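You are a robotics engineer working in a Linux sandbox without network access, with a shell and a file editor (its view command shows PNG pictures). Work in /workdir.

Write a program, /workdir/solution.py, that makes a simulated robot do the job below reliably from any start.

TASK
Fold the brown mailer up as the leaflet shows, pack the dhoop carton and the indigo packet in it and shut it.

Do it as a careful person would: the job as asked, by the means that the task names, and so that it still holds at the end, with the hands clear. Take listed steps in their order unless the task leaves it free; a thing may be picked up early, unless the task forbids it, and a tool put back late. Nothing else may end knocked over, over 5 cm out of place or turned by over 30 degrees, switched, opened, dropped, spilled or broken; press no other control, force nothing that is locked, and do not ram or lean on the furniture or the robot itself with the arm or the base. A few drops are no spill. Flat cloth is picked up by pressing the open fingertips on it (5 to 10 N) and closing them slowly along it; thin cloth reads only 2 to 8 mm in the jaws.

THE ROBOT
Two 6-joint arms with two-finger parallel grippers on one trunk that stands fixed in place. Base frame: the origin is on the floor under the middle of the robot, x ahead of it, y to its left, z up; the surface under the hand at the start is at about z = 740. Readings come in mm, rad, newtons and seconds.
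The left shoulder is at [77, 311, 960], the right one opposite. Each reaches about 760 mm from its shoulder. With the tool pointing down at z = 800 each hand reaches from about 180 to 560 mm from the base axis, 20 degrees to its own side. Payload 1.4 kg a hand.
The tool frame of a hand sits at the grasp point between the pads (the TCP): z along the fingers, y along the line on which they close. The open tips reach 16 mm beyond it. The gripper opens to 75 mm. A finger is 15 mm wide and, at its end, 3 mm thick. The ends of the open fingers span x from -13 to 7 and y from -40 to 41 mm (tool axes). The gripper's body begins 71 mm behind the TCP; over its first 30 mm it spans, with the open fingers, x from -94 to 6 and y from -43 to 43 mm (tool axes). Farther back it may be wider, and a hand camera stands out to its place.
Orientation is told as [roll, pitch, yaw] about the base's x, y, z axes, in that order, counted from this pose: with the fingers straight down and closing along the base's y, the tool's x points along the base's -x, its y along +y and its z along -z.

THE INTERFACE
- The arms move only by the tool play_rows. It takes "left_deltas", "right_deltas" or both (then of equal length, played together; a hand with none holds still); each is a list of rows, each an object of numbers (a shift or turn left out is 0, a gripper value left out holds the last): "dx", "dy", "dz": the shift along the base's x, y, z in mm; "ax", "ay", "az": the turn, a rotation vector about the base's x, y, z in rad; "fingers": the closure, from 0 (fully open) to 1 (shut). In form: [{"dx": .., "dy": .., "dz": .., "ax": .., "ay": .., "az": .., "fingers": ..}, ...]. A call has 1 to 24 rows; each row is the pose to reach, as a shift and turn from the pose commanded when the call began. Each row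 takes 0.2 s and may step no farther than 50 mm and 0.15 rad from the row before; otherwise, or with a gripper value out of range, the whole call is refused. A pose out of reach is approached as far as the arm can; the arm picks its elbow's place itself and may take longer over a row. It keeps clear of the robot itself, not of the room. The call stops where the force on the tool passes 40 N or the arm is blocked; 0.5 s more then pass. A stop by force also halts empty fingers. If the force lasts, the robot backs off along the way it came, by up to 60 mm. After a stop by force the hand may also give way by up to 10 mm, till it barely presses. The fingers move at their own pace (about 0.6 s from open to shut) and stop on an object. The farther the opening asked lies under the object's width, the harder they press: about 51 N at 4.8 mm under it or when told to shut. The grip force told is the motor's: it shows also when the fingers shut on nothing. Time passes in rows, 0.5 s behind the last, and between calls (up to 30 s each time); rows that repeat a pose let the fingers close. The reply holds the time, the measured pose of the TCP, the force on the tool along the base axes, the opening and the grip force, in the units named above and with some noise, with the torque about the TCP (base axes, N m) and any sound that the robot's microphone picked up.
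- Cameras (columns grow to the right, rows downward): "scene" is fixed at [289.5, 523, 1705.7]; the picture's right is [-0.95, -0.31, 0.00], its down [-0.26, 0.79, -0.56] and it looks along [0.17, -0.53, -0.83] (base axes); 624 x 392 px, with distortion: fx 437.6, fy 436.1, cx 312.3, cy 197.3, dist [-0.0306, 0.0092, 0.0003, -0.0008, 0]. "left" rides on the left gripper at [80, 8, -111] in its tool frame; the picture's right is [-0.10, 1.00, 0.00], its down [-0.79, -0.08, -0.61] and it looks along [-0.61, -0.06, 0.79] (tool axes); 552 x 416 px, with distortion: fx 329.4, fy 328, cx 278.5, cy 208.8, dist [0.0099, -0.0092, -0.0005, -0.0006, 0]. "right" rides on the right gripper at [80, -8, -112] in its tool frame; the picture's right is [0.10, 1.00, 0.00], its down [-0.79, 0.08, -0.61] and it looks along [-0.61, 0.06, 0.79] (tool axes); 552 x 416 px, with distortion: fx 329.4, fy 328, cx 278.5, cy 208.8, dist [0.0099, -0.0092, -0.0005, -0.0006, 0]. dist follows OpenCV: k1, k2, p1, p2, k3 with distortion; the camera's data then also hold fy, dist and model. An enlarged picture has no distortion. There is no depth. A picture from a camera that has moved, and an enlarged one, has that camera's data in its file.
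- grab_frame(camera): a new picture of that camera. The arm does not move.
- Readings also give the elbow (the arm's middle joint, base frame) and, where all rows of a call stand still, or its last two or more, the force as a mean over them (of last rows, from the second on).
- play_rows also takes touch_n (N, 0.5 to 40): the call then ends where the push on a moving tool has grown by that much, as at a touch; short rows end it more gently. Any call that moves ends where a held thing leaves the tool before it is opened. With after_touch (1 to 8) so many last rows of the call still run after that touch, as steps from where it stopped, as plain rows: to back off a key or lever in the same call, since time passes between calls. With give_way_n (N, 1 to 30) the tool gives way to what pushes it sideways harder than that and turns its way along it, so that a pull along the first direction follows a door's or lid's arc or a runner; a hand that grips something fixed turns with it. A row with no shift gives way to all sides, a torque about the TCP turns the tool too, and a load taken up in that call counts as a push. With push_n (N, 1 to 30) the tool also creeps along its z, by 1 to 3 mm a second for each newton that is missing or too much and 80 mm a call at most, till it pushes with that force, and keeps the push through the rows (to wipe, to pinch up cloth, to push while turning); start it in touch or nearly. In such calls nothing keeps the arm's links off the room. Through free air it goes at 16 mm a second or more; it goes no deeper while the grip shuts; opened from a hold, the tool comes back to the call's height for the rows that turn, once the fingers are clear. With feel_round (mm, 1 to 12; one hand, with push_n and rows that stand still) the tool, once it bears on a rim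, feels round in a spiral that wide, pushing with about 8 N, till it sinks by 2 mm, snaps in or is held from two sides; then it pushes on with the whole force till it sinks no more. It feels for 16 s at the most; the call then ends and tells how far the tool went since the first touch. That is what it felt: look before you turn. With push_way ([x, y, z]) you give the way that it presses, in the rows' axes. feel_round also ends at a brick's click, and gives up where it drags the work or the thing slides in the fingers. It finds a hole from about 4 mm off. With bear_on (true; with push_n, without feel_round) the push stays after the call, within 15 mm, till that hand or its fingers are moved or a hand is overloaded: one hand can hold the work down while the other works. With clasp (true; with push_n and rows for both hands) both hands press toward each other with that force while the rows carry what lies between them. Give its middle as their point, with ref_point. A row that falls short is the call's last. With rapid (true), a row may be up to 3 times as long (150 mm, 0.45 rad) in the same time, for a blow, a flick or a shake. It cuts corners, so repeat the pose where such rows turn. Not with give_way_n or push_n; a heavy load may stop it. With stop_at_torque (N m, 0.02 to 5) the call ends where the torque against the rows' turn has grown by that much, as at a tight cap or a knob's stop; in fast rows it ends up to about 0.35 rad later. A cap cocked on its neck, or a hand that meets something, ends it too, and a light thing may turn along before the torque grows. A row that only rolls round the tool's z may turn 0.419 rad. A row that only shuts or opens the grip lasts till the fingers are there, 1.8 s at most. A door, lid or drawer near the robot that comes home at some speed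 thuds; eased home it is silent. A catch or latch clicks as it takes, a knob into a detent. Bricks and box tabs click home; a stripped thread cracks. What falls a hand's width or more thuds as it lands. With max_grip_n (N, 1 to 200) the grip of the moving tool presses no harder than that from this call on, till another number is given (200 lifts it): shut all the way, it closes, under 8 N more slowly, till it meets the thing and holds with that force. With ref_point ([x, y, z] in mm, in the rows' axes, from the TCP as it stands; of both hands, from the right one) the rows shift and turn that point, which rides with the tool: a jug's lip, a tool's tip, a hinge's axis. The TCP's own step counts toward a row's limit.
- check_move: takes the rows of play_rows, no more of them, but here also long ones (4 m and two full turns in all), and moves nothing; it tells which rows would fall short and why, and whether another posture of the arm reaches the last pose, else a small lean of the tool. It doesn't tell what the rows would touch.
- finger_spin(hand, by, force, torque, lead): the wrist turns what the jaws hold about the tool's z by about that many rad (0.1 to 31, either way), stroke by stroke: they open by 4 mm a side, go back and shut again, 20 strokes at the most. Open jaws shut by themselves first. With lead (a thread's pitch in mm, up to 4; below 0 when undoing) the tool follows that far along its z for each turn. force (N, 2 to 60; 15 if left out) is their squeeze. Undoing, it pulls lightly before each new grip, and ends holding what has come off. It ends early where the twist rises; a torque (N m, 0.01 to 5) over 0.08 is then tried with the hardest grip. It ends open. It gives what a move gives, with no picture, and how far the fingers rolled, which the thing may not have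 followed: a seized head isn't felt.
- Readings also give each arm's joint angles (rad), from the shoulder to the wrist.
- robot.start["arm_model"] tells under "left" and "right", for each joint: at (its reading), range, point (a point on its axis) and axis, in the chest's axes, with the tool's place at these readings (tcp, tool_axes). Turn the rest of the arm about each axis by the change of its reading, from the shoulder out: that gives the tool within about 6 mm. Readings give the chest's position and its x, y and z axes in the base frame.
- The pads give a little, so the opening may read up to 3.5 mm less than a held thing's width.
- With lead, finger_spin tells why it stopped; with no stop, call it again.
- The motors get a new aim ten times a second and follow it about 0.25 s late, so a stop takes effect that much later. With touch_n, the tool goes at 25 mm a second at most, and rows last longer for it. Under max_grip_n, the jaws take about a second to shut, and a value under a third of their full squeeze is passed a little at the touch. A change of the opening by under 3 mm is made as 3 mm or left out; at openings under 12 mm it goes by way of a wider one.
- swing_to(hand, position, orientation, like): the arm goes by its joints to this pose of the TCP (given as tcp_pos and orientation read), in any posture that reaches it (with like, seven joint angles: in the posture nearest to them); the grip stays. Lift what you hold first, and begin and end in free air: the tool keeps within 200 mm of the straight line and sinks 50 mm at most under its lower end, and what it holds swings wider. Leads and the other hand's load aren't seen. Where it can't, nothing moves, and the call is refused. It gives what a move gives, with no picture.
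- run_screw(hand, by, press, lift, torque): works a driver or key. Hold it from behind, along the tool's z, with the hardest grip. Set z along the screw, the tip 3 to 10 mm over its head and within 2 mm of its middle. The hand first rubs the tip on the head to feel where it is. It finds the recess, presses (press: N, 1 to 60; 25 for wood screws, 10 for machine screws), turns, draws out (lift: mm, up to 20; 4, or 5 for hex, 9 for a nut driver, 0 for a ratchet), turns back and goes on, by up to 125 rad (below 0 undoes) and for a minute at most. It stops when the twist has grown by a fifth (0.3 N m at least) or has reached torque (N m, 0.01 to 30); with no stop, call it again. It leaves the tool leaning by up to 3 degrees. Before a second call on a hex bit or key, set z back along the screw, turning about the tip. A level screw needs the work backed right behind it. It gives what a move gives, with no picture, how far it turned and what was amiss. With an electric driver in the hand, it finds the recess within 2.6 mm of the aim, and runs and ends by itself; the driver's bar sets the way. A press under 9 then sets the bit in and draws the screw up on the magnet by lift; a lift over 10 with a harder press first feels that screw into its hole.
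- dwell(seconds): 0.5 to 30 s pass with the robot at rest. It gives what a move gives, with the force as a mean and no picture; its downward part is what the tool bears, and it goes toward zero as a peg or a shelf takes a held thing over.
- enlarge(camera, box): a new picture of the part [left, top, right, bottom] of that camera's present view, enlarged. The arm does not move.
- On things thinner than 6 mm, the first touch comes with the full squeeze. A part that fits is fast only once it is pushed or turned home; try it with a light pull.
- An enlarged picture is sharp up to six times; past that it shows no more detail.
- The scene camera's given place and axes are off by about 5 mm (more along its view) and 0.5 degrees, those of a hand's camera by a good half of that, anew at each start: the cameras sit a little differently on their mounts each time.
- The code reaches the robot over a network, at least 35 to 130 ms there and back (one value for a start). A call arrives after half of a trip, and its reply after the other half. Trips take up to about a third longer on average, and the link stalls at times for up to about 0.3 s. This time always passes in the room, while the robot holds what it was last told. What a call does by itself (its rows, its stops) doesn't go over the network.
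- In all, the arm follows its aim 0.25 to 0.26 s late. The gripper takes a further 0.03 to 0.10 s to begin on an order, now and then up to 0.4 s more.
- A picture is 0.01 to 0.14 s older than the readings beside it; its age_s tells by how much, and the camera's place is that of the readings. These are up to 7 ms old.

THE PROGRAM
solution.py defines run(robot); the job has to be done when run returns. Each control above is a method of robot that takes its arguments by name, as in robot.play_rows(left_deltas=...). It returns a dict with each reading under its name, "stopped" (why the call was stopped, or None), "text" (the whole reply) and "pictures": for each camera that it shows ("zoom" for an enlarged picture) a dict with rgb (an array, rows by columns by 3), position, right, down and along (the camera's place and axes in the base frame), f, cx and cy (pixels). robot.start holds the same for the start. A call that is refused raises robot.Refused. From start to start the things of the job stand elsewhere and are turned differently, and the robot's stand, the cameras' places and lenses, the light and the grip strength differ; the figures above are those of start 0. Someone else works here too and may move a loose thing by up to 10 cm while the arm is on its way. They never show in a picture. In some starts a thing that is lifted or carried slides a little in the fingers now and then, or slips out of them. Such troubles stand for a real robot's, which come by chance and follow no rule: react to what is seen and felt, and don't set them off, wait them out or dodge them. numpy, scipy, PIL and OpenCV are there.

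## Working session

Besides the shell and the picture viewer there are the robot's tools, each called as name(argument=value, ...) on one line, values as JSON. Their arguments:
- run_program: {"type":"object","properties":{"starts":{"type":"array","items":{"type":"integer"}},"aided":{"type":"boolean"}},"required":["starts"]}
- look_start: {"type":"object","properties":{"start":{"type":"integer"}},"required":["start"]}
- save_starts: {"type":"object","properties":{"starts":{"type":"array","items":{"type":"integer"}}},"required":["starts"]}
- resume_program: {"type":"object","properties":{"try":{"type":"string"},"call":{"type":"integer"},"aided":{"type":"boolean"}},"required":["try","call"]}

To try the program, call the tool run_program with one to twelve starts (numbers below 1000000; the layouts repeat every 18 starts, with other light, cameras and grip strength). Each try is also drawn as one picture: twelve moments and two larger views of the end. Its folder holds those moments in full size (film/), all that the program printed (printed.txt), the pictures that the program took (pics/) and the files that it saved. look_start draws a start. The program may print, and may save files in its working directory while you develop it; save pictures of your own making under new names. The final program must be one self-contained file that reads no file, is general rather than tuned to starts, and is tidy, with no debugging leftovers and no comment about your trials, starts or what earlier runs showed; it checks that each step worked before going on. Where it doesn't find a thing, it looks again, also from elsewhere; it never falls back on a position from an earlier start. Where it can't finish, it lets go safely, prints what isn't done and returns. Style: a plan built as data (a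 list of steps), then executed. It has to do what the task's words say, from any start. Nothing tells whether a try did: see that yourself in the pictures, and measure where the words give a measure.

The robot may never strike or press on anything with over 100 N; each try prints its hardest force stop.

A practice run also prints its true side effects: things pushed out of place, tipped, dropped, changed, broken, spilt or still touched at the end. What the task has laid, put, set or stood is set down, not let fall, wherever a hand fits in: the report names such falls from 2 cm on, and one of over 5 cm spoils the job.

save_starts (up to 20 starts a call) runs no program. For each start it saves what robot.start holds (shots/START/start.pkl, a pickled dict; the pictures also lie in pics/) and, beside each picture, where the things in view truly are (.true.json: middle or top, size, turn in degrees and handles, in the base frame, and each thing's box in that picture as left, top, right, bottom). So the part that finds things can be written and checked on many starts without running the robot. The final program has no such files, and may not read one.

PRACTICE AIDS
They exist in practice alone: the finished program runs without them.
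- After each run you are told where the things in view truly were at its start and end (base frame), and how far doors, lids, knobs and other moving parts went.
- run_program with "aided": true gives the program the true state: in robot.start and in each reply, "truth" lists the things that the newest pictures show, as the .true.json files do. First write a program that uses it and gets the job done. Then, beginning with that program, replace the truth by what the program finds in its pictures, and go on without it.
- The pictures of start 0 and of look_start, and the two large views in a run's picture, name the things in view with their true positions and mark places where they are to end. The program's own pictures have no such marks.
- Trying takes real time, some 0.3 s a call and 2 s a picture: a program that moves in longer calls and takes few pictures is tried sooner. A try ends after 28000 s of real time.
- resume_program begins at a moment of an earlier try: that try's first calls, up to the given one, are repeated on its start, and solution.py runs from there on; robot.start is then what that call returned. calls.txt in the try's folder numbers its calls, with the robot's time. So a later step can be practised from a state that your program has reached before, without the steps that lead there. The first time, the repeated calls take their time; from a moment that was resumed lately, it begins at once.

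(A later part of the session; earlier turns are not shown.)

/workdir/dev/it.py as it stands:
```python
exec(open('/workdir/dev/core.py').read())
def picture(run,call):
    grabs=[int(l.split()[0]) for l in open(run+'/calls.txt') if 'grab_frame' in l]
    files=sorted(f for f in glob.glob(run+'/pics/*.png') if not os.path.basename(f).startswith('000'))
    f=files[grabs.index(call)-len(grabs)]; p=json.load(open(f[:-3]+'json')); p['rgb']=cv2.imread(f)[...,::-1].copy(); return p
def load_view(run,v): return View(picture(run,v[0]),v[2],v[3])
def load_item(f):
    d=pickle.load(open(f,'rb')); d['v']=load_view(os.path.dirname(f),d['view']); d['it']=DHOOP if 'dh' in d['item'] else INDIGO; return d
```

View /tmp/a.png

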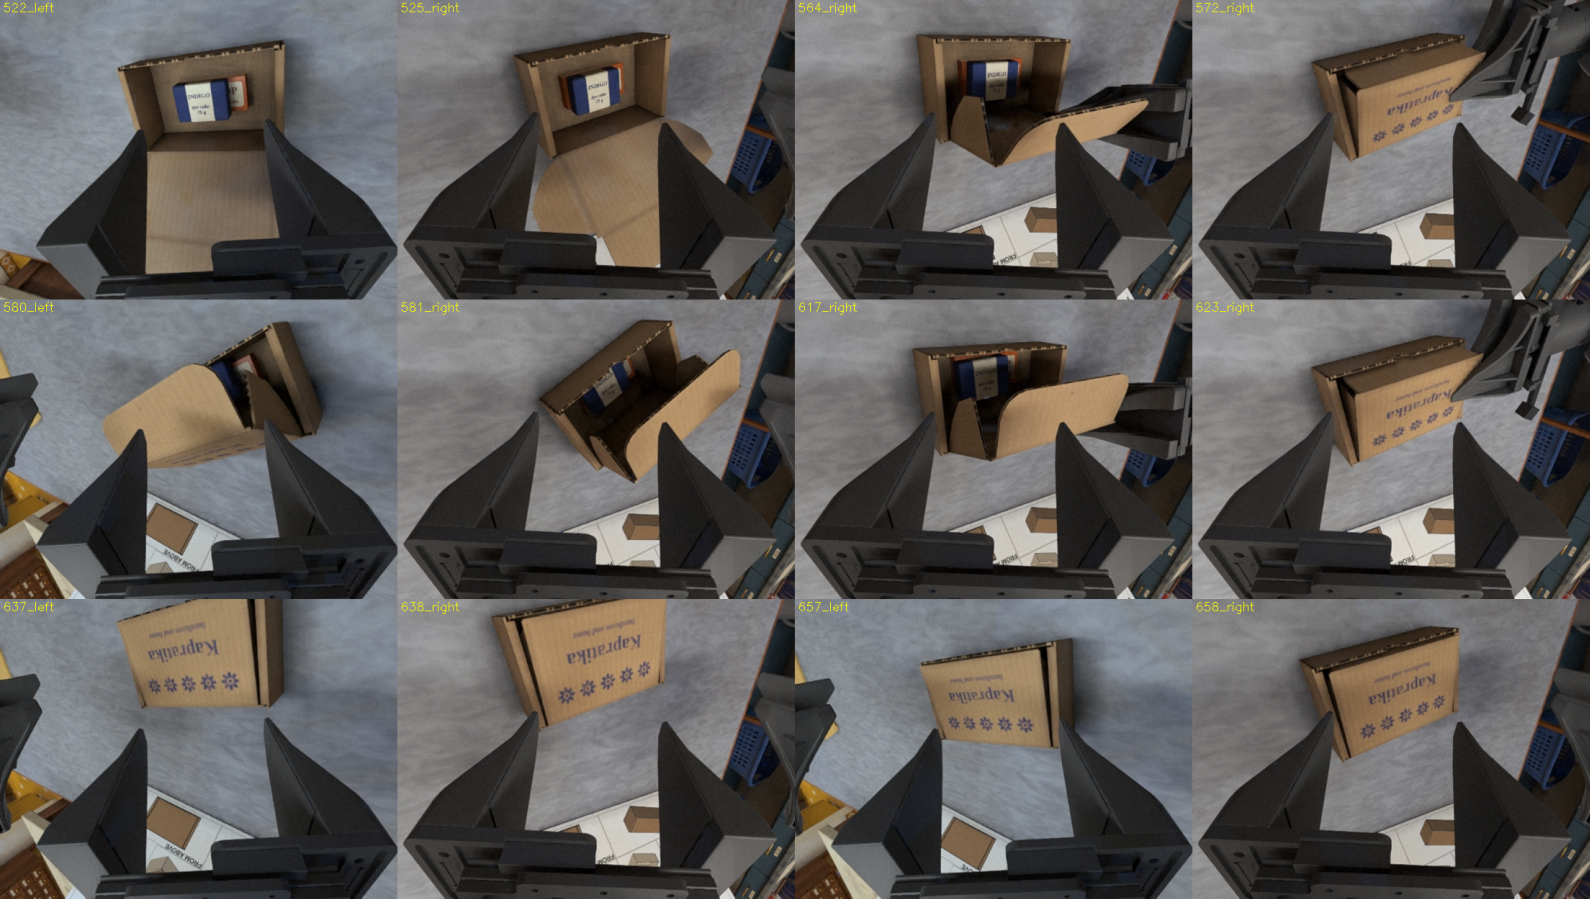

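```bash
cd /workdir; cat dev/wrap.py; cat b; cat runs/147_start251/pics/572_right.json | head -50 | tr -d '\n ' ; echo; cat dev/recal.py | head -60
```

```text
# ======================= development wrapper =======================
import sys as _sys, types as _types, pickle as _pickle, io as _io, os as _os, time as _time, traceback as _tb, base64 as _b64, zlib as _zlib
_m=_types.ModuleType('sol'); _m.__dict__.update(globals()); _sys.modules['sol']=_m
for _c in list(globals().values()):
    if isinstance(_c,type) and _c.__module__==Trouble.__module__ and _c is not Trouble: _c.__module__='sol'
_NAME={'front':'front wall','back':'back wall','lid':'lid','flap':'tuck flap'}; _SH={'front':'F','back':'B','lid':'L','flap':'T'}
for _s in SIDES:
    for _k,_n,_h in(('front_ear','front ear','fe'),('back_ear','back ear','be'),('wing','lid wing','w'),('outer','outer wall','o'),('top','wall top','t'),('inner','inner wall','i')):
        _NAME[f'{_s}_{_k}']=f'{_s} {_n}'; _SH[f'{_s}_{_k}']=_s[0]+_h
def _log(*a):
    open('log.txt','a').write(' '.join(str(np.round(x,1).tolist()) if isinstance(x,(np.ndarray,float,np.floating)) else str(x) for x in a)+'\n')
def _where():
    f=[x for x in _tb.extract_stack() if x.filename==_tb.extract_stack()[-1].filename and not x.name.startswith(('_','<')) and x.name not in('g','play','move','travel','run','carry_out','look','look_over','set_jaws')]
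    return '/'.join(x.name for x in f[-2:])
def print(*a): _log('!!',*a)
_REPLAY=_pickle.loads(_zlib.decompress(_b64.b64decode(REPLAY))) if REPLAY else []
def _record(r,kind,value):
    if not r.dry: _pickle.dump((r.calls,kind,value),open('events.pkl','ab'))
def _replayed(r,kind):
    r.calls,k,value=_REPLAY.pop(0); assert k==kind,(r.calls,k,kind); _record(r,k,value)
    if not _REPLAY: _log('-- live after call',r.calls)
    return value
class _Proxy:
    def __init__(s,r): s.r=r; s.start=r.start; s.Refused=r.Refused; s.calls=0; s.fresh={}; s.shape=None; s.dry=type(r).__name__=='Fake'
    def __getattr__(s,k):
        f=getattr(s.r,k)
        def g(**kw):
            if _REPLAY: return _replayed(s,k)
            s.calls+=1; r=f(**kw)
            if k!='grab_frame': _record(s,k,{a:b for a,b in r.items() if a not in('pictures','truth','arm_model')})
            if k=='grab_frame':
                for t in r.get('truth',[]): s.fresh[t['name'].replace('brown mailer ','').strip('{}')]=t
            else:
                s.fresh={}
                extra=[l for l in r['text'].split('\n') if not l.startswith(('clock','left_','right_','chest','left joints','right joints','stops so far'))]
                if extra and k!='dwell': _log('  >>',s.calls,_where(),' | '.join(extra)[:260])
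            return r
        return g
def _true_shape(T,guess):
    H={n:T[k] for n,k in _NAME.items() if k in T}
    if not H: return None
    g=Shape(guess,**{n:t['now'] for n,t in H.items()}); free=PLACE+[n for n in CREASES if n not in H]; free.remove('pitch')
    def make(x): return g.but(pitch=x[0],**dict(zip(free,x[1:])))
    def err(x):
        s=make(x); e=[(x[1:][5:]-[g[n] for n in free[5:]])*.02,[x[3]*.1]]
        for n,t in H.items():
            p=PANELS[n]; ax=s.axes(n)@(p.outward[1],-p.outward[0],0); o=np.array(p.outline); u=(o[0,0]+o[-1,0])/2 if p.crease[0]==0 else p.crease[0]
            d=s.point(n,u,p.crease[1])-t['pivot']; a=np.array(t['axis']); a=a*np.sign(a@ax)
            if 'ear' in n or 'wing' in n: d=d-ax*(d@ax)
            e+=[d,(ax-a)*100]
        return np.concatenate(e)
    return make(least_squares(err,[g['pitch']+.01]+[g[n] for n in free]).x),set(H)
def _text(s,seen=None,ref=None):
    t='%.0f,%.0f,%.0f y%.1f p%.0f r%.0f '%tuple(s[n] for n in PLACE)
    return t+' '.join('%s=%.0f'%(_SH[n],s[n])+('(%+.0f)'%(ref[n]-s[n]) if ref and abs(ref[n]-s[n])>2.5 else '') for n in CREASES if (abs(s[n])>1.5 or ref and abs(ref[n])>2.5) and (seen is None or n in seen))
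def _truth(job,guess):
    r=job.hands.robot; t=_true_shape(r.fresh,Shape(r.shape or guess,**{n:guess[n] for n in PLACE}))
    if t: r.shape=t[0]
    return t
def _spy(job,tag=''):
    r=job.hands.robot
    if r.dry or _REPLAY or not OPT.get('spy'): return
    r.grab_frame(camera='scene'); t=_truth(job,job.box)
    if t:
        s=t[0]; tabs=[f'{h[0]}tab v%.1f z%.1f o%.1f t%.1f'%(*np.abs(apply(np.linalg.inv(s.frame('floor'))@s.frame(h+'_inner'),(0,SIDES[h]*(INNER_V+65.8),1.5))[1:]),s[h+'_outer'],s[h+'_top']) for h in SIDES if s[h+'_inner']+s[h+'_top']>140 and h not in job.latched]
        _log('   spy',tag,*(['F%.1f B%.1f z%.0f r%.0f'%(s['front'],s['back'],s['z'],s['roll'])]+tabs if tabs and OPT.get('tabs') else [_text(*t)]))
_views=[]; _view0=Eyes.view
def _view(s,side):
    if _REPLAY: return None
    v=_view0(s,side); _views.append((s.robot.calls,side,v.camera.copy(),[p.astype('f4') for p in s.hands.parts(side)[:-3]+s.hands.parts(OTHER[side])])); return v
_look0=Job.look
def _look(job,*a,**k):
    r=job.hands.robot
    if _REPLAY:
        box,fit=_replayed(r,'look'); job.box=Shape(box)
        if isinstance(fit,str): raise Trouble(fit)
        return fit
    try: fit=_look1(job,*a,**k)
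    except Trouble as e: _record(r,'look',(dict(job.box),str(e))); raise
    _record(r,'look',(dict(job.box),fit and _types.SimpleNamespace(quality=fit.quality,seen=fit.seen))); return fit
def _look1(job,expected=None,*a,**k):
    r=job.hands.robot; expected=expected or job.box; _views.clear(); t0=_time.time(); fit=bad=None
    try: fit=_look0(job,expected,*a,**k)
    except Trouble as e: bad=e
    t=_truth(job,job.box); q='q%.2f n%d'%(fit.quality,fit.seen.sum()) if fit else 'FAILED'
    if t: d=np.linalg.inv(t[0].ground)@job.box.ground; _log(' look',r.calls,_where(),q,'err[%.1f %.1f %.1f]'%(d[0,3],d[1,3],job.box['yaw']-t[0]['yaw']),_text(*t,job.box))
    else: _log(' look',r.calls,_where(),q,'est',_text(job.box))
    _pickle.dump(dict(views=list(_views),expected=dict(expected),doubts={a:b for a,b in k.items() if a!='others'},where=_where(),got=dict(job.box),truth=t and dict(t[0]),seen=t and t[1],things=r.fresh,holds=list(job.holds)),open('look%04d.pkl'%r.calls,'wb'))
    if t and OPT.get('truth') and (bad or OPT['truth']>1 or np.hypot(*d[:2,3])>12): _log('  (truth used)'); job.box=Shape(job.box,**{n:t[0][n] for n in['x','y','yaw',*t[1]]}); return fit
    if bad: raise bad
    return fit
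_find0=find_in_view
def find_in_view(view,item,near):
    if _REPLAY: return _replayed(_RB[0],'item')
    P=_find0(view,item,near); r=_RB[0]; _record(r,'item',P); t=r.fresh.get(item.name); s='none'
    if P is not None: s='%.0f,%.0f y%.0f'%(*P[:2,3],np.degrees(np.arctan2(P[1,0],P[0,0])))
    if t: s+=' true %s y%s t%s'%(t['centre'],t.get('yaw'),t.get('tilt'))
    _log(' item',r.calls,_where(),item.name[:5],s); _pickle.dump(dict(view=_views[-1],item=item.name,got=P,truth=t),open('item%04d.pkl'%r.calls,'wb')); return P
_RB=[]; _share0=share_inside
def share_inside(view,item,box):
    r=_RB[0]
    if _REPLAY: return _replayed(r,'share')
    x=1 if r.dry else _share0(view,item,box); _record(r,'share',x); t=r.fresh.get(item.name); _log(' inside',r.calls,item.name[:5],'%.2f'%x,t and 'true %s y%s t%s'%(apply(np.linalg.inv(box.ground),t['centre']).round(),t.get('yaw'),t.get('tilt'))); return x
_play0=Hands.play
def _play(s,stations,*a,**k):
    _play0(s,stations,*a,**k)
    if OPT.get('spy',0)>1 and OPT.get('in','') in _where(): _spy(s.robot.job)
    if OPT.get('moves') and not s.robot.dry and not _REPLAY and OPT.get('in','') in _where(): _log('    mv',s.robot.calls,_where(),*[x for h in stations for x in(h[0],apply(np.linalg.inv(s.robot.job.box.ground)@s.tool(h),(0,0,TIP)).round().astype(int),'e',(s.read_pose(h)-s.commanded[h])[:3,3].round().astype(int),'F',np.round(s.readings[h+'_ft_force']).astype(int),'w%.1f g%.0f'%(s.opening(h),s.readings[h+'_grip_force']))])
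_wait0=Hands.wait
def _wait(s,sec): _wait0(s,sec); _spy(s.robot.job,'wait')
Eyes.view,Job.look,Hands.play,Hands.wait=_view,_look,_play,_wait
_solve0=solve_calibration; Arm.base=np.eye(4)
def solve_calibration(*a):
    r=_solve0(*a); _log(' cal',len(r[3]),r[3],{h:np.degrees(o.offsets).round(1).tolist() for h,o in r[0].items()},_text(r[2])); return r
Item.__hash__=lambda s:hash(s.name); Item.__eq__=lambda a,b:a.name==b.name
class _Pk(_pickle.Pickler):
    def persistent_id(s,o): return 'robot' if isinstance(o,_Proxy) else None
_marks={}; _carry0=carry_out; _Job0=Job; _run0=run
class _Stop(BaseException): pass
def carry_out(job,step):
    r=job.hands.robot; r.job=job
    if STATE and not _marks and (OPT.get('at') or STATE['name']) not in step.name: return True
    f=_io.BytesIO(); job.hands.readings={k:v for k,v in job.hands.readings.items() if k not in('pictures','truth','arm_model')}; mh=job.__dict__.pop('mishaps'); _Pk(f).dump((job,r.shape)); job.mishaps=mh
    _marks[step.name]=dict(name=step.name,calls=r.calls,job=f.getvalue()); _pickle.dump(_marks,open('state.pkl','wb'))
    if OPT.get('stop') and OPT['stop'] in step.name: raise _Stop
    _log('==',step.name,'call',r.calls,'t=%.0f'%job.hands.readings['clock'],'real %.0f'%(_time.time()-_T0))
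    if r.dry: r.r.step=step.name; r.r.job=job
    return _carry0(job,step)
def Job(robot):
    if not STATE: return _Job0(robot)
    u=_pickle.Unpickler(_io.BytesIO(STATE['job'])); u.persistent_load=lambda p:robot; job,robot.shape=u.load(); robot.calls=STATE['calls']
    job.__dict__={'cleared':set(),'items':{},'packed':[],'load':None,**job.__dict__,'mishaps':(Trouble,robot.Refused)}
    _it={i.name:i for i in(DHOOP,INDIGO)}; job.items={_it[k.name]:v for k,v in job.items.items()}; job.packed=[_it[k.name] for k in job.packed]
    if robot.dry: robot.r.place(job)
    return job
def run(robot):
    global _T0; _T0=_time.time()
    _RB[:]=[_Proxy(robot)]
    try: _run0(_RB[0])
    except _Stop: _log('stopped')
    except Exception as e: _log('CRASH',repr(e),' < '.join('%s:%d'%(x.name,x.lineno) for x in _tb.extract_tb(e.__traceback__)[::-1][:5])); _sys.stdout.write('CRASH')
    _log('end real %.0f'%(_time.time()-_T0))
#!/usr/bin/env python3
"""./b [final] [runs/0xx:step words[@call]] [key=value ...] [+dev/x.py]  builds solution.py"""
import sys,glob,pickle,os,zlib,base64
os.chdir('/workdir'); src=''.join(open(f).read() for f in sorted(glob.glob('src/[a-z]_*.py'))).rstrip()+'\n'; opt={}; state=replay=None; extra=''
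for a in sys.argv[1:]:
    if a[0]=='+': extra+=open(a[1:]).read()
    elif '=' in a: k,v=a.split('=',1); opt[k]=int(v) if v.isdigit() else v
    elif ':' in a:
        a,_,at=a.partition('@'); d,n=a.split(':'); d=glob.glob(d+'*')[0]; state=[m for k,m in pickle.load(open(d+'/state.pkl','rb')).items() if n in k][0]; call=state['calls']
        if at:
            ev=[]; f=open(d+'/events.pkl','rb')
            while f.peek(1): ev.append(pickle.load(f))
            ev=[e for e in ev if call<e[0]<=int(at)]; call=ev[-1][0]; replay=base64.b64encode(zlib.compress(pickle.dumps(ev))).decode()
        print('resume',d,call,state['name'])
import ast,collections  # dupcheck
_n=collections.Counter()
for n in ast.parse(src).body:
    if isinstance(n,(ast.FunctionDef,ast.ClassDef)): _n[n.name]+=1
    elif isinstance(n,ast.Assign): _n.update(x.id for t in n.targets for x in ast.walk(t) if isinstance(x,ast.Name))
assert max(_n.values())==1,[k for k,v in _n.items() if v>1]
if 'final' not in sys.argv: src+=f'OPT={opt!r}\nSTATE={state!r}\nREPLAY={replay!r}\n'+open('dev/wrap.py').read()+extra
open('solution.py','w').write(src)
{"position":[346.2,-147.5,1060.7],"right":[0.0445,0.8558,0.5154],"down":[0.8742,-0.283,0.3945],"along":[0.4835,0.433,-0.7608],"f":329.4,"cx":278.5,"cy":208.8,"fy":328.0,"dist":[0.0099,-0.0092,-0.0005,-0.0006,0],"model":"radial","age_s":0.085}
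"""rebuilds the sightings of a run: python3 dev/recal.py runs/084_start20 ... -> run/sight.pkl"""
exec(open('/workdir/dev/it.py').read())
import io,types
sys.modules['sol']=sys.modules['__main__']
def load_job(run,name=None):
    M=pickle.load(open(run+'/state.pkl','rb')); m=[v for k,v in M.items() if name is None or name in k][0]
    u=pickle.Unpickler(io.BytesIO(m['job'])); u.persistent_load=lambda p:None; return u.load()[0],m['calls']
def events(run):
    f=open(run+'/events.pkl','rb'); E=[]
    while f.peek(1): E.append(pickle.load(f))
    return E
def sightings_of(run):
    job,_=load_job(run); done,end=load_job(run,'dhoop'); E={c:v for c,k,v in events(run) if k=='play_rows'}; S=[]
    for l in open(run+'/calls.txt'):
        if 'grab_frame' in l and (c:=int(l.split()[0]))<=end:
            side='left' if np.linalg.norm(np.array(picture(run,c)['position'])-E[c-1]['left_tcp_pos'])<150 else 'right'; job.hands.readings=E[c-1]
            job.eyes.robot=types.SimpleNamespace(grab_frame=lambda camera:{'pictures':{camera:picture(run,c)}})
            s=sight_blank(job,side,S[-1].blank if S else done.box)
            if s: S.append(s)
    return job,S
if __name__=='__main__' and sys.argv[0].endswith('recal.py'):
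    for run in sys.argv[1:]:
        job,S=sightings_of(run); tips={h:fingertips_seen([s.view for s in S if s.side==h],job.eyes.told[h]) for h in SIDES}
        for s in S: s.view=types.SimpleNamespace(camera=s.view.camera,focal=s.view.focal,centre=s.view.centre); s.blank=dict(s.blank)
        pickle.dump((job.hands.arms,job.eyes.told,S,tips),open(run+'/sight.pkl','wb')); print(run,len(S))
```

```bash
cd /workdir; cat src/c_vision.py
```

```text
# ---------------------------------------------------------------------------------------------------
# Seeing the mailer
# ---------------------------------------------------------------------------------------------------

BLANK_CORNER, BLANK_CELL = vec(-125, -232), 0.5


def blank_map():
    """The panel at each spot of the flat blank, -1 beside it."""
    labels = np.full((930, 840), -1, np.int16)
    for index, panel in enumerate(PANELS.values()):
        cv2.fillPoly(labels, [np.round((panel.outline - BLANK_CORNER) / BLANK_CELL).astype(np.int32)], index)
    return labels


def blank_edges():
    """Rows of points on the panels' edges: panel, u, v, outward direction, and the crease there or -1."""
    rows = []
    for name, panel in PANELS.items():
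        outline = np.array(panel.outline, float)
        middle = outline.mean(axis=0)
        joined = [other for other in CREASES if name in (other, PANELS[other].parent)]
        for a, b in zip(outline, np.roll(outline, -1, axis=0)):
            length = np.linalg.norm(b - a)
            normal = vec(b[1] - a[1], a[0] - b[0]) / length
            normal *= np.sign(normal @ (a - middle))
            on = [INDEX[other] for other in joined
                  if np.abs(([a, b] - vec(*PANELS[other].crease)) @ PANELS[other].outward).max() < 0.1]
            count = int(length / 5)
            for k in range(count):
                rows.append((INDEX[name], *(a + (b - a) * (k + 0.5) / count), *normal, on[0] if on else -1))
    return np.array(rows)


BLANK_MAP, BLANK_EDGES = blank_map(), blank_edges()


def ramp(values, low, high):
    return np.clip((values - low) / (high - low), 0, 1)


def sample(image, pixels, outside=0):
    flat = pixels.reshape(len(pixels), -1, 2).astype(np.float32)
    return cv2.remap(image, flat, None, cv2.INTER_LINEAR, borderValue=outside).reshape(pixels.shape[:-1])


def camera_pose(picture):
    axes = np.column_stack([picture['right'], picture['down'], picture['along']])
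    return pose(Rotation.from_matrix(axes).as_matrix(), picture['position'])


class View:
    """A picture without distortion or colour cast, its camera's pose, and what the robot hides in it."""

    def __init__(self, picture, camera, robot_parts):
        self.camera = camera
        self.focal = vec(picture['f'], picture.get('fy', picture['f']))
        self.centre = vec(picture['cx'], picture['cy'])
        lens = np.vstack([np.column_stack([np.diag(self.focal), self.centre]), Z])
        rgb = cv2.undistort(picture['rgb'], lens, np.array(picture.get('dist', [0.0] * 5)))
        rgb = cv2.GaussianBlur(rgb.astype(np.float32), (0, 0), 0.7)
        self.hidden = self.robot_mask(rgb, robot_parts)
        self.rgb = rgb = rgb / self.colour_cast(rgb)
        red, green, blue = np.moveaxis(rgb, 2, 0)
        self.light = np.log(red + green + 10)
        self.warmth = red - blue
        saturation = self.warmth / (red + blue + 6)
        hue = (green - blue) / np.maximum(self.warmth, 1)
        self.card = (ramp(saturation, 0.1, 0.2) * ramp(saturation, 0.66, 0.56)
                     * ramp(hue, 0.3, 0.38) * ramp(hue, 0.8, 0.7))
        grid = np.stack(np.meshgrid(np.arange(3, rgb.shape[1], 6), np.arange(3, rgb.shape[0], 6)), -1).reshape(-1, 2)
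        grid = grid[self.hidden[grid[:, 1], grid[:, 0]] == 0]
        self.grid = self.rays(grid), self.card[grid[:, 1], grid[:, 0]], self.light[grid[:, 1], grid[:, 0]]

    def robot_mask(self, rgb, parts):
        mask = np.zeros(rgb.shape[:2], np.float32)
        for part in parts:
            pixels, depth = self.project(part)
            if depth.min() > 5:
                cv2.fillConvexPoly(mask, cv2.convexHull(pixels.clip(-5000, 5000).astype(np.int32)), 1)
        near = cv2.dilate(mask, np.ones((31, 31)))
        black = (rgb.max(axis=2) < 70) & (np.ptp(rgb, axis=2) < 12)
        return cv2.dilate(np.maximum(mask, near * black), np.ones((7, 7)))

    def colour_cast(self, rgb):
        """The tint of the grey table."""
        colours = rgb[::4, ::4][self.hidden[::4, ::4] == 0]
        grey = colours[(np.ptp(colours, axis=1) < 0.3 * colours.max(axis=1)) & (colours[:, 0] < 1.12 * colours[:, 2])
                       & (colours.min(axis=1) > 50) & (colours.max(axis=1) < 235)]
        if len(grey) < 200:
            return np.ones(3, np.float32)
        return np.median(grey / grey.mean(axis=1, keepdims=True), axis=0)

    def project(self, points):
        local = (points - self.camera[:3, 3]) @ self.camera[:3, :3]
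        return local[:, :2] / np.maximum(local[:, 2:], 1) * self.focal + self.centre, local[:, 2]

    def rays(self, pixels):
        return np.column_stack([(pixels - self.centre) / self.focal, np.ones(len(pixels))])

    def on_level(self, pixels, height):
        rays = self.rays(pixels) @ self.camera[:3, :3].T
        return self.camera[:3, 3] + rays * (height - self.camera[2, 3]) / np.minimum(rays[:, 2:], -0.01)

    def panels_hit(self, shape, rays):
        """The nearest panel along each ray, or -1."""
        seen_from = np.linalg.inv(shape.frames) @ self.camera
        eyes, ways = seen_from[:, :3, 3:], seen_from[:, :3, :3] @ rays.T
        faces = np.where(eyes[:, 2] > HALF_CARD, 2 * HALF_CARD, 0)
        depth = (faces - eyes[:, 2]) / np.where(np.abs(ways[:, 2]) < 1e-6, 1e-6, ways[:, 2])
        u, v = (((eyes[:, k] + depth * ways[:, k] - BLANK_CORNER[k]) / BLANK_CELL + 0.5)
                .clip(0, BLANK_MAP.shape[1 - k] - 1).astype(int) for k in (0, 1))
        depth[(BLANK_MAP[v, u] != np.arange(len(PANELS))[:, None]) | (depth < 0)] = np.inf
        return np.where(np.isfinite(depth.min(axis=0)), depth.argmin(axis=0), -1)

    def shades(self, shape):
        """The panel under each grid point, and the mean brightness of each panel."""
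        rays, card, light = self.grid
        panels = self.panels_hit(shape, rays)
        sums, counts = (np.bincount(panels + 1, values, len(PANELS) + 1)[1:] for values in (card * light, card))
        return panels, np.where(counts > 2, sums / (counts + 1e-6), np.nan)

    def mismatch(self, shape):
        """How many grid points the shape leaves unexplained: card beside it, or no even card on it."""
        _, card, light = self.grid
        panels, shades = self.shades(shape)
        uneven = np.nan_to_num(np.minimum(((light - shades[panels]) / 0.35) ** 2, 1), nan=0.5)
        return np.where(panels < 0, card, 1 - card + 0.6 * card * uneven).sum()


class Edges:
    """The edges of a shape that should show in a view, and how strongly the picture has one nearby."""

    def __init__(self, view, shape, reach):
        self.view = view
        self.panel, crease = BLANK_EDGES[:, [0, 5]].T.astype(int)
        outward = np.column_stack([BLANK_EDGES[:, 3:5], np.zeros(len(crease))])
        facings = np.sign((np.linalg.inv(shape.frames) @ view.camera[:, 3])[:, 2] - HALF_CARD)
        faces, facing = shape.frames[:, :3, 2] * facings[:, None], facings[self.panel]
        folds = np.array([0] + [shape[name] for name in CREASES] + [0])[crease].clip(-110, 110)
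        mitre = facing * HALF_CARD * np.tan(np.radians(folds) / 2)
        self.local = np.column_stack([BLANK_EDGES[:, 1:3], HALF_CARD * (1 + facing)]) - outward * mitre[:, None]

        pixels, depth = view.project(self.points(shape))
        along, out = (view.project(self.points(shape, way))[0] - pixels for way in (np.cross(outward, Z), outward))
        along /= np.linalg.norm(along, axis=1, keepdims=True) + 1e-9
        normal = along[:, ::-1] * (1, -1)
        normal *= np.sign((normal * out).sum(axis=1, keepdims=True))
        inside, outside = (view.panels_hit(shape, view.rays(pixels + k * normal)) for k in (-2.5, 3.5))
        shades = view.shades(shape)[1]
        contrast = np.nan_to_num(shades[self.panel] - shades[outside])
        contrast[(faces[self.panel] * faces[outside]).sum(axis=1) > 0.88] = 0
        shows = ((depth > 30) & (inside == self.panel) & ((outside < 0) | (np.abs(contrast) > 0.15))
                 & (sample(view.hidden, pixels[:, None] + normal[:, None] * [[-4], [0], [4]], 1).max(axis=1) < 0.1))

        self.panel, self.local = self.panel[shows], self.local[shows]
        self.pixels, self.normal = pixels[shows], normal[shows]
        self.offsets = np.arange(-reach, reach + 0.1, 0.5)
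        self.strength = np.zeros((0, len(self.offsets)))
        if shows.any():
            self.strength = self.edge_strength(along[shows], outside[shows] < 0, np.sign(contrast[shows]))

    def points(self, shape, shift=0):
        frames = shape.frames[self.panel]
        return np.einsum('nij,nj->ni', frames[:, :3, :3], self.local + shift) + frames[:, :3, 3]

    def edge_strength(self, along, outline, polarity):
        def profile(image, shift):
            line = self.pixels[:, None] + self.normal[:, None] * (self.offsets + shift)[:, None]
            return sum(sample(image, line + k * along[:, None]) for k in (-1.5, 0, 1.5)) / 3

        view = self.view
        card_in, card_out = profile(view.card, -3), profile(view.card, 4)
        warmth = (profile(view.warmth, -1) - profile(view.warmth, 1)) / (np.abs(profile(view.warmth, -3)) + 10)
        light = (profile(view.light, -1) - profile(view.light, 1)) * polarity[:, None]
        strength = np.where(outline[:, None], 2 * warmth * (1 - card_out), 4 * light * card_out) * card_in
        clear = 1 - np.maximum(profile(view.hidden, -3), profile(view.hidden, 3))
        return np.tanh(np.maximum(strength, 0)) * clear

    def positions(self, shape):
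        """How far along its normal each point has moved in the picture."""
        return ((self.view.project(self.points(shape))[0] - self.pixels) * self.normal).sum(axis=1)

    def match(self, shape, spread):
        """For each point, the way to the likeliest edge in the picture, and that edge's strength."""
        positions = self.positions(shape)
        peaks = (self.strength >= np.roll(self.strength, 1, 1)) & (self.strength > np.roll(self.strength, -1, 1))
        peaks[:, [0, -1]] = False
        score = self.strength * peaks / (1 + ((self.offsets - positions[:, None]) / (2 * spread)) ** 2)
        rows, best = np.arange(len(score)), score.argmax(axis=1).clip(1, len(self.offsets) - 2)
        before, at, after = (self.strength[rows, best + k] for k in (-1, 0, 1))
        fine = 0.25 * np.clip((before - after) / np.minimum(before - 2 * at + after, -1e-6), -1, 1)
        return self.offsets[best] + fine - positions, at * peaks[rows, best] * (at > 0.15)

    def camera_slopes(self, shape):
        """The points' motion along their normals for a shift and a turn of the camera."""
        points = self.points(shape)
        pixels = self.view.project(points)[0]
        shift = np.column_stack([((self.view.project(points - axis * 0.1)[0] - pixels) * self.normal).sum(axis=1) * 10
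                                 for axis in (X, Y, Z)])
        return np.hstack([shift, np.cross(points - self.view.camera[:3, 3], shift)])


def scan_table(views, shape, reach):
    """The shape, shifted by up to `reach` and turned, where it explains the pictures best."""
    shifts = np.arange(-reach, reach + 1, 40)
    trials = (shape.but(x=shape['x'] + x, y=shape['y'] + y, yaw=shape['yaw'] + yaw)
              for x, y, yaw in product(shifts, shifts, range(-40, 41, 20)))
    return min(trials, key=lambda trial: sum(view.mismatch(trial) for view in views))


def search_shape(views, shape, expected, doubts, scales):
    """Coarse fit: tries steps in each value of the shape for as long as they explain more of the pictures."""
    def cost(trial):
        straying = sum(np.log1p(((trial[name] - expected[name]) / doubt) ** 2) for name, doubt in doubts.items())
        return sum(view.mismatch(trial) for view in views) + 1.5 * straying

    loose = [name for name, doubt in doubts.items() if doubt > 2]
    moves = [{name: 0.5 if name in ('yaw', 'roll') else 1} for name in loose]
    moves += [{PANELS[name].parent: 1, name: -1} for name in loose if name in PANELS and PANELS[name].parent in loose]
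    best = cost(shape)
    for scale, move, sign in product(scales, moves, (1, -1)):
        for _ in range(4):
            trial = shape.but(**{name: shape[name] + sign * scale * share for name, share in move.items()})
            if (value := cost(trial)) >= best:
                break
            shape, best = trial, value
    return shape, best


@dataclass
class Fit:
    shape: Shape
    quality: float             # the share of the expected edge points that were found
    seen: np.ndarray           # the number of edge points found on each panel
    information: np.ndarray    # what the pictures alone tell about the values that were fitted


def fit_edges(views, shape, expected, doubts, camera_doubt):
    """Fine fit of the shape's values named in `doubts`, and of each view's camera pose, to the edges."""
    names, given = list(doubts), [view.camera for view in views]
    prior = np.r_[[doubts[name] for name in names], np.tile(camera_doubt, len(views))] ** -2.0
    for reach, spread in ((16, 6), (10, 3), (6, 1.5), (4, 0.8)):
        all_edges = [Edges(view, shape, reach) for view in views]
        for _ in range(3):
            trials = [shape.but(**{name: shape[name] + 0.01}) for name in names]
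            information, pull = np.zeros((len(prior),) * 2), np.zeros(len(prior))
            found = []
            for k, edges in enumerate(all_edges):
                ways, strength = edges.match(shape, spread)
                positions = edges.positions(shape)
                slopes = np.zeros((len(ways), len(prior)))
                for column, trial in enumerate(trials):
                    slopes[:, column] = (edges.positions(trial) - positions) * 100
                slopes[:, len(names) + 6 * k:][:, :6] = edges.camera_slopes(shape)
                weights = strength / (1 + (ways / spread) ** 2) / (2 * spread) ** 2
                information += slopes.T @ (slopes * weights[:, None])
                pull += slopes.T @ (weights * ways)
                found.append(edges.panel[(strength > 0) & (np.abs(ways) < 2)])
            strayed = np.concatenate([[shape[name] - expected[name] for name in names],
                                      *(difference(view.camera, camera) for view, camera in zip(views, given))])
            step = np.linalg.solve(information + np.diag(prior), pull - prior * strayed)
            shape = shape.but(**{name: shape[name] + change for name, change in zip(names, step)})
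            for view, twist in zip(views, step[len(names):].reshape(-1, 6)):
                view.camera = nudged(view.camera, twist)
    seen = np.bincount(np.concatenate(found), minlength=len(PANELS))
    return Fit(shape, seen.sum() / (10 + sum(len(edges.panel) for edges in all_edges)), seen, information)
```

save_starts(starts=[251,243])

```text
shots/251: start.pkl, pics/000_scene.true.json, pics/000_right.true.json, pics/000_left.true.json
shots/243: start.pkl, pics/000_scene.true.json, pics/000_right.true.json, pics/000_left.true.json
```

```bash
cd /workdir; cat src/b_arms.py; cat dev/it.py dev/core.py
```

```text
# ---------------------------------------------------------------------------------------------------
# The arms
# ---------------------------------------------------------------------------------------------------

DOWN = np.diag([-1.0, 1.0, -1.0])
WIDEST = 75.0
TIP = 16.0
LINK_RADIUS = 36.0
CAMERA, GAZE = vec(80, 0, -111), vec(-0.44, 0, 0.9)      # in the tool frame
JOINTS = [0, 1, 3, 4, 5, 6]
JOINT_STIFFNESS = vec(70, 80, 80, 11, 9, 5)          # N m per rad
SHELF_FRONT, SHELF_TOP = 164.0, 862.0                # the plate that the shoulders stand on
SHOULDER_RADIUS = 68.0
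FINGER_SECTIONS = [(TIP, -6, 2), (0, -21, 6), (-20, -39, 14), (-40, -60, 25), (-56, -94, 30)]  # z, least x, depth


def hand_turn(side, lean=0, ahead=0, spin=0):
    """Fingers down, then spun, leant to the hand's own side, and pointed ahead."""
    sign = SIDES[side]
    return about(Y, -ahead) @ about(X, -sign * lean) @ about(Z, sign * spin) @ DOWN


def pointing(along, across):
    """The tool's turn with its z along one direction and its x toward another."""
    z = vec(*along) / np.linalg.norm(along)
    x = vec(*across) - z * (z @ across)
    x /= np.linalg.norm(x)
    return np.column_stack([x, np.cross(z, x), z])


def lookout(side, target, distance=340, lean=30, ahead=-10, spin=0):
    """The aim from which a hand's camera sees `target` well clear of the open fingers."""
    return Aim(target, hand_turn(side, lean, ahead, spin), WIDEST, contact=CAMERA + distance * GAZE)


def hand_parts(opening):
    """Corner points of the fingers' pieces, the palm, the motor and the camera, in the tool frame."""
    gap = opening / 2
    sections = [corners((x, 6), (gap, gap + depth), (z,)) for z, x, depth in FINGER_SECTIONS]
    fingers = [np.vstack(pair) * (1, sign, 1) for pair in zip(sections, sections[1:]) for sign in (1, -1)]
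    return fingers + [corners((-94, 6), (-45, 45), (-88, -58)), corners((-94, 6), (-gap - 30, gap + 30), (-68, -56)),
                      corners((-76, -13), (-31, 31), (-200, -88)), corners((-13, 93), (-20, 20), (-130, -106))]


@dataclass
class Aim:
    """A hand's goal: its `contact` point (tool frame) at `point`, pushing there with `force`."""
    point: np.ndarray
    turn: np.ndarray
    opening: float = None
    force: tuple = (0, 0, 0)
    contact: tuple = (0, 0, 0)

    @property
    def pose(self):
        return pose(self.turn, self.point - self.turn @ self.contact)

    def shifted(self, shift):
        return replace(self, point=self.point + shift)

    def backed(self, distance):
        return self.shifted(-distance * self.turn[:, 2])

    def pushing(self, force, at):
        """The same pose, with a force that acts at the point `at`."""
        return replace(self, point=at, force=force, contact=apply(np.linalg.inv(self.pose), at))


class Arm:
    """Kinematics of one arm. A posture is the true joint angles: the readings plus `offsets`."""

    def __init__(self, side, start):
        model = start['arm_model'][side]
        chest = pose(np.array(start['chest axes']).T, start['chest position'])
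        self.home = np.array(model['at'])[JOINTS]
        self.low, self.high = np.array(model['range'])[JOINTS].T
        self.points = apply(chest, model['point'])[JOINTS]
        self.axes = np.array(model['axis'])[JOINTS] @ chest[:3, :3].T
        self.axes /= np.linalg.norm(self.axes, axis=1, keepdims=True)
        self.tool = chest @ pose(Rotation.from_matrix(np.array(model['tool_axes']).T).as_matrix(), model['tcp'])
        self.offsets, self.base = np.zeros(6), np.eye(4)

    @cached_property
    def usual(self):
        return self.posture_for(Aim(vec(400, self.points[0, 1], TABLE + 190), DOWN))[0]

    def calibrated(self, offsets, miss):
        """The arm with errors in its joints' readings. In its usual posture they turn the hand,
        but displace it only by the small `miss`."""
        arm = copy(self)
        drift = difference(self.forward(self.usual + offsets), self.forward(self.usual))[:3]
        arm.offsets, arm.base = offsets, pose(point=miss - drift)
        arm.low, arm.high = self.low + offsets.clip(min=0), self.high + offsets.clip(max=0)
        return arm

    def chain(self, posture):
        """The tool's pose, and a point and the direction of each joint's axis."""
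        moved, points, axes = self.base, [], []
        for point, axis, angle in zip(self.points, self.axes, posture - self.home):
            points.append(apply(moved, point))
            axes.append(moved[:3, :3] @ axis)
            moved = moved @ swing(rotation(axis * angle), point)
        return moved @ self.tool, np.array(points), np.array(axes)

    def forward(self, posture):
        return self.chain(posture)[0]

    def jacobian(self, posture, point):
        _, points, axes = self.chain(posture)
        return np.vstack([np.cross(axes, point - points).T, axes.T])

    def inverse(self, target, posture, overrun=0):
        """The posture nearest to `target` that is found from a given one, and what it misses by.
        Where a joint is at its end, the tool's turn gives way more than its place."""
        weights, low, high = vec(1, 1, 1, 100, 100, 100), self.low - overrun, self.high + overrun
        for _ in range(60):
            reached = self.forward(posture)
            error = difference(target, reached) * weights
            slope = self.jacobian(posture, reached[:3, 3]) * weights[:, None]
            slope *= np.where(error @ slope > 0, posture < high, posture > low)
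            step = np.linalg.solve(slope.T @ slope + 25 * np.eye(6), slope.T @ error)
            if np.abs(step).max() < 5e-5:
                break
            posture = np.clip(posture + step * min(1, 0.4 / np.abs(step).max()), low, high)
        return posture, np.linalg.norm(error)

    def posture_read(self, tool, joints):
        """The posture in which the tool's pose and the joints read as given."""
        return self.inverse(self.base @ tool, joints, overrun=0.3)[0] + self.offsets

    def posture_for(self, aim):
        x, y, _ = aim.pose[:3, 3] - self.points[0]
        for roll in (0, -1.5, 1.5):
            posture, miss = self.inverse(aim.pose, vec(np.arctan2(y, x), 0.5, 1.5, 1, 1.57, roll))
            if miss < 1:
                break
        return posture, miss

    def forearm(self, posture):
        """Points along the middle of the links from the elbow to the wrist."""
        tool, joints, _ = self.chain(posture)
        wrist = apply(tool, (-45, 0, -166))
        return np.array([joints[2], joints[3], wrist + 1.5 * (joints[4] - wrist), wrist])

    def room(self, aim):
        """How easily an aim is taken: the least of its margins to the joints' ends, the shelf and the shoulder."""
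        posture, miss = self.posture_for(aim)
        if miss > 1:
            return -miss - 30
        hand = apply(aim.pose, np.vstack(hand_parts(WIDEST)))
        x, _, z = np.vstack([hand, self.forearm(posture) - LINK_RADIUS]).T
        return min(np.degrees(np.minimum(posture - self.low, self.high - posture)).min(),
                   np.maximum(x - SHELF_FRONT, z - SHELF_TOP).min() / 2,
                   (np.linalg.norm((hand - self.points[0])[:, :2], axis=1).min() - SHOULDER_RADIUS) / 2)

    def easiest(self, choices, aims):
        """The first choice whose aims are all easy to take, or else the least hard one."""
        rooms = []
        for choice in choices:
            rooms.append(min(map(self.room, aims(choice))))
            if rooms[-1] > 7:
                break
        return choices[np.argmax(rooms)]

    def command(self, posture, aim):
        """The pose to ask for: the soft joints must be aimed beyond the posture to give the force."""
        torques = self.jacobian(posture, aim.point)[:3].T @ aim.force / 1000
        return np.linalg.inv(self.base) @ self.forward(posture + torques / JOINT_STIFFNESS - self.offsets)


class Hands:
    """Plays aims on the robot and keeps its last readings."""

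    def __init__(self, robot):
        self.robot = robot
        self.arms = {side: Arm(side, robot.start) for side in SIDES}
        self.readings = robot.start
        self.commanded = {side: arm.tool for side, arm in self.arms.items()}
        self.unsure = set()
        self.clicks = 0

    def read_pose(self, side):
        turn = Rotation.from_euler('xyz', self.readings[f'{side}_orientation']).as_matrix() @ DOWN
        return pose(turn, self.readings[f'{side}_tcp_pos'])

    def joints(self, side):
        return np.array(self.readings[f'{side}_joint angles'])[JOINTS]

    def posture(self, side):
        return self.arms[side].posture_read(self.read_pose(side), self.joints(side))

    def tool(self, side):
        """Where the tool truly is."""
        return self.arms[side].forward(self.posture(side))

    def here(self, side, opening=None):
        tool = self.tool(side)
        return Aim(tool[:3, 3], tool[:3, :3], opening)

    def opening(self, side):
        return self.readings[f'{side}_width']

    def force(self, side):
        return np.linalg.norm(self.readings[f'{side}_ft_force'])

    def parts(self, side):
        """Corner points of the pieces of a hand and of its forearm, in the base frame."""
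        tool = self.tool(side)
        ends = self.arms[side].forearm(self.posture(side))[:, None] + LINK_RADIUS * corners(*[(-1, 1)] * 3)
        return ([apply(tool, part) for part in hand_parts(self.opening(side))]
                + [np.vstack(pair) for pair in zip(ends, ends[1:])])

    def wait(self, seconds):
        self.take(self.robot.dwell(seconds=seconds))

    def take(self, reply):
        self.readings = reply
        self.clicks += sum(line.count('click') for line in reply['text'].splitlines() if line.startswith('heard'))
        return reply

    def set_jaws(self, sides, opening, grip=200, rest=1):
        """The jerk of the jaws on the card can count as a knock, which takes the push off both hands.
        It is then put on again, once."""
        poses = dict(self.commanded)
        work_jaws = partial(self.play, {side: [(poses[side], opening)] for side in sides}, 45, rest, max_grip_n=grip)
        try:
            work_jaws()
        except Trouble:
            self.play({side: [(poses[side], None)] for side in SIDES}, 4, 2)
            work_jaws()

    def release(self, side, opening):
        """Takes the push off a hand, so that it doesn't jump, and opens it."""
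        self.move({side: [self.here(side)]}, step=10)
        self.set_jaws([side], opening, rest=2)

    def pinch(self, sides, least=1.0, most=4.5, grip=200):
        """Shuts the jaws and makes sure that something of the right thickness is between them."""
        self.set_jaws(sides, 0, grip, rest=1 if grip > 50 else 8)
        self.check_grip(sides, least, most)

    def pinch_lightly(self, side):
        """Thin card is first met with the full squeeze, which doesn't always ease off again."""
        for _ in range(5):
            self.set_jaws([side], 0, grip=4, rest=14)
            self.check_grip([side])
            if self.readings[f'{side}_grip_force'] < 10:
                break
            self.set_jaws([side], 14, rest=2)

    def check_grip(self, sides, least=1.0, most=4.5):
        for side in sides:
            if not least < self.opening(side) < most:
                raise Trouble(f'the {side} hand holds {self.opening(side)} mm')

    def move(self, paths, step=40, rest=1, **options):
        """Takes each hand straight from aim to aim, `step` mm a row, and rests at the last."""
        stations = {}
        for side, aims in paths.items():
            arm, posture = self.arms[side], self.posture(side)
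            stations[side] = []
            for aim in aims:
                source = arm.forward(posture)
                twist = difference(aim.pose, source)
                for share in np.linspace(0, 1, 2 + int(np.linalg.norm(twist[3:]) / 0.3))[1:]:
                    posture, _ = arm.inverse(nudged(source, twist * share), posture)
                stations[side].append((arm.command(posture, aim), aim.opening))
        self.play(stations, step, rest, **options)

    def insist(self, side, aim, axes=(1, 1, 1), within=2):
        """Aims on by what the hand still misses along some axes, to get through a resistance of unknown size."""
        for _ in range(4):
            miss = difference(aim.pose, self.tool(side)) * (*axes, 0, 0, 0)
            if np.linalg.norm(miss) > within:
                self.play({side: [(nudged(self.commanded[side], miss), None)]}, 4, 2)

    def travel(self, aims, rest=2):
        """Takes each hand to one aim through free air, joint by joint."""
        stations = {}
        for side, aim in aims.items():
            arm = self.arms[side]
            way = np.linspace(self.posture(side), arm.posture_for(aim)[0], 5)[1:]
            stations[side] = [(arm.command(posture, aim), aim.opening) for posture in way]
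        self.play(stations, 45, rest)
        for side in sorted(self.unsure & set(aims)):
            self.restate(side, stations[side][-1][0])

    def restate(self, side, goal):
        """Rows count from the commanded pose, which is known only roughly after a stop. So it is given anew."""
        angles = Rotation.from_matrix(goal[:3, :3] @ DOWN).as_euler('xyz')
        with suppress(self.robot.Refused):
            self.take(self.robot.swing_to(hand=side, position=goal[:3, 3].tolist(), orientation=angles.tolist(),
                                          like=self.readings[f'{side}_joint angles']))
            self.commanded[side] = goal
            self.unsure.remove(side)

    def play(self, stations, step, rest, **options):
        """Takes the hands through commanded poses, each with an opening, in as many calls as it takes."""
        for _ in range(25):
            rows = {side: path + path[-1:] * rest for side, path in self.rows_through(stations, step).items()}
            done = self.play_once({side: path[:24] for side, path in rows.items()}, options)
            stations, step, rest = {side: path[done:] for side, path in rows.items()}, 45, 0
            if not all(stations.values()):
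                return
        raise Trouble('the hands do not get on')

    def rows_through(self, stations, step):
        rows = {side: [(self.commanded[side], None)] for side in stations}
        for goals in zip(*stations.values()):
            twists = [difference(goal, rows[side][-1][0]) for side, (goal, _) in zip(stations, goals)]
            count = 1 + int(max(max(np.linalg.norm(t[:3]) / step, np.linalg.norm(t[3:]) / 0.13) for t in twists))
            for side, twist, (_, opening) in zip(stations, twists, goals):
                source = rows[side][-1][0]
                rows[side] += [(nudged(source, twist * (k + 1) / count), opening) for k in range(count)]
        return {side: path[1:] for side, path in rows.items()}

    def play_once(self, rows, options):
        """Makes one call and keeps track of the commanded poses. Returns the number of rows that are done with."""
        leads = {side: difference(self.commanded[side], self.read_pose(side)) for side in rows}
        deltas = {f'{side}_deltas': [self.row(side, *goal) for goal in path] for side, path in rows.items()}
        reply = self.take(self.robot.play_rows(**deltas, **options))
        if reply['stopped']:
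            self.commanded = {side: self.read_pose(side) for side in SIDES}
            self.unsure = set(SIDES)
            if 'left the tool' not in reply['stopped']:
                raise Trouble(reply['stopped'])
            return int(re.search(r'row (\d+)', reply['stopped'])[1]) - 1
        short = re.findall(r'(left|right) hand out of reach.*?row (\d+)(.*?)short by ([\d.]+) mm and ([\d.]+)',
                           reply['text'])
        done = int(short[0][1]) if short else max(map(len, rows.values()))
        before = self.commanded | {side: path[done - 2][0] for side, path in rows.items() if done > 1}
        self.commanded |= {side: path[done - 1][0] for side, path in rows.items()}
        for side, _, reason, distance, angle in short:
            self.unsure.add(side)
            if 'would meet' in reason:      # the arm has stopped on its way
                back = difference(before[side], self.commanded[side])
                length = np.linalg.norm(back[:3]) + 100 * np.linalg.norm(back[3:]) + 1e-6
                share = min(1, (float(distance) + 100 * float(angle)) / length)
                self.commanded[side] = nudged(self.commanded[side], back * share)
            else:
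                self.commanded[side] = nudged(self.read_pose(side), leads.get(side, np.zeros(6)))
        for side, _, _, distance, _ in short:
            if float(distance) > 20:
                raise Trouble(f'the {side} hand could not get to its aim')
        return done

    def row(self, side, goal, opening):
        row = dict(zip(('dx', 'dy', 'dz', 'ax', 'ay', 'az'), difference(goal, self.commanded[side]).tolist()))
        if opening is not None:
            row['fingers'] = float(np.clip(1 - opening / WIDEST, 0, 1))
        return row


exec(open('/workdir/dev/core.py').read())
def picture(run,call):
    grabs=[int(l.split()[0]) for l in open(run+'/calls.txt') if 'grab_frame' in l]
    files=sorted(f for f in glob.glob(run+'/pics/*.png') if not os.path.basename(f).startswith('000'))
    f=files[grabs.index(call)-len(grabs)]; p=json.load(open(f[:-3]+'json')); p['rgb']=cv2.imread(f)[...,::-1].copy(); return p
def load_view(run,v): return View(picture(run,v[0]),v[2],v[3])
def load_item(f):
    d=pickle.load(open(f,'rb')); d['v']=load_view(os.path.dirname(f),d['view']); d['it']=DHOOP if 'dh' in d['item'] else INDIGO; return d
import glob,sys,os,pickle,json,time
for _f in sorted(glob.glob('/workdir/src/[a-z]_*.py')): exec(compile(open(_f).read(),_f,'exec'))
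np.set_printoptions(suppress=True,linewidth=200,precision=2)
def overlay(view,shape,gain=1.2):
    im=np.clip(view.rgb[...,::-1]*gain,0,255).astype('u1').copy(); im[view.hidden>0]=im[view.hidden>0]*.6+(60,0,0)
    e=Edges(view,shape,4); w,s=e.match(shape,.8)
    for p,ok in zip(e.pixels,(s>0)&(abs(w)<2)): cv2.circle(im,tuple((p*16).round().astype(int)),16,(0,255,0) if ok else (0,0,255),-1,cv2.LINE_AA,4)
    return im
def sheet(ims,cols=3,scale=1,path='/tmp/a.png'):
    ims=list(ims)+[ims[0]*0]*(-len(ims)%cols); W=np.vstack([np.hstack(ims[i:i+cols]) for i in range(0,len(ims),cols)])
    cv2.imwrite(path,cv2.resize(W,None,fx=scale,fy=scale,interpolation=cv2.INTER_AREA))
```

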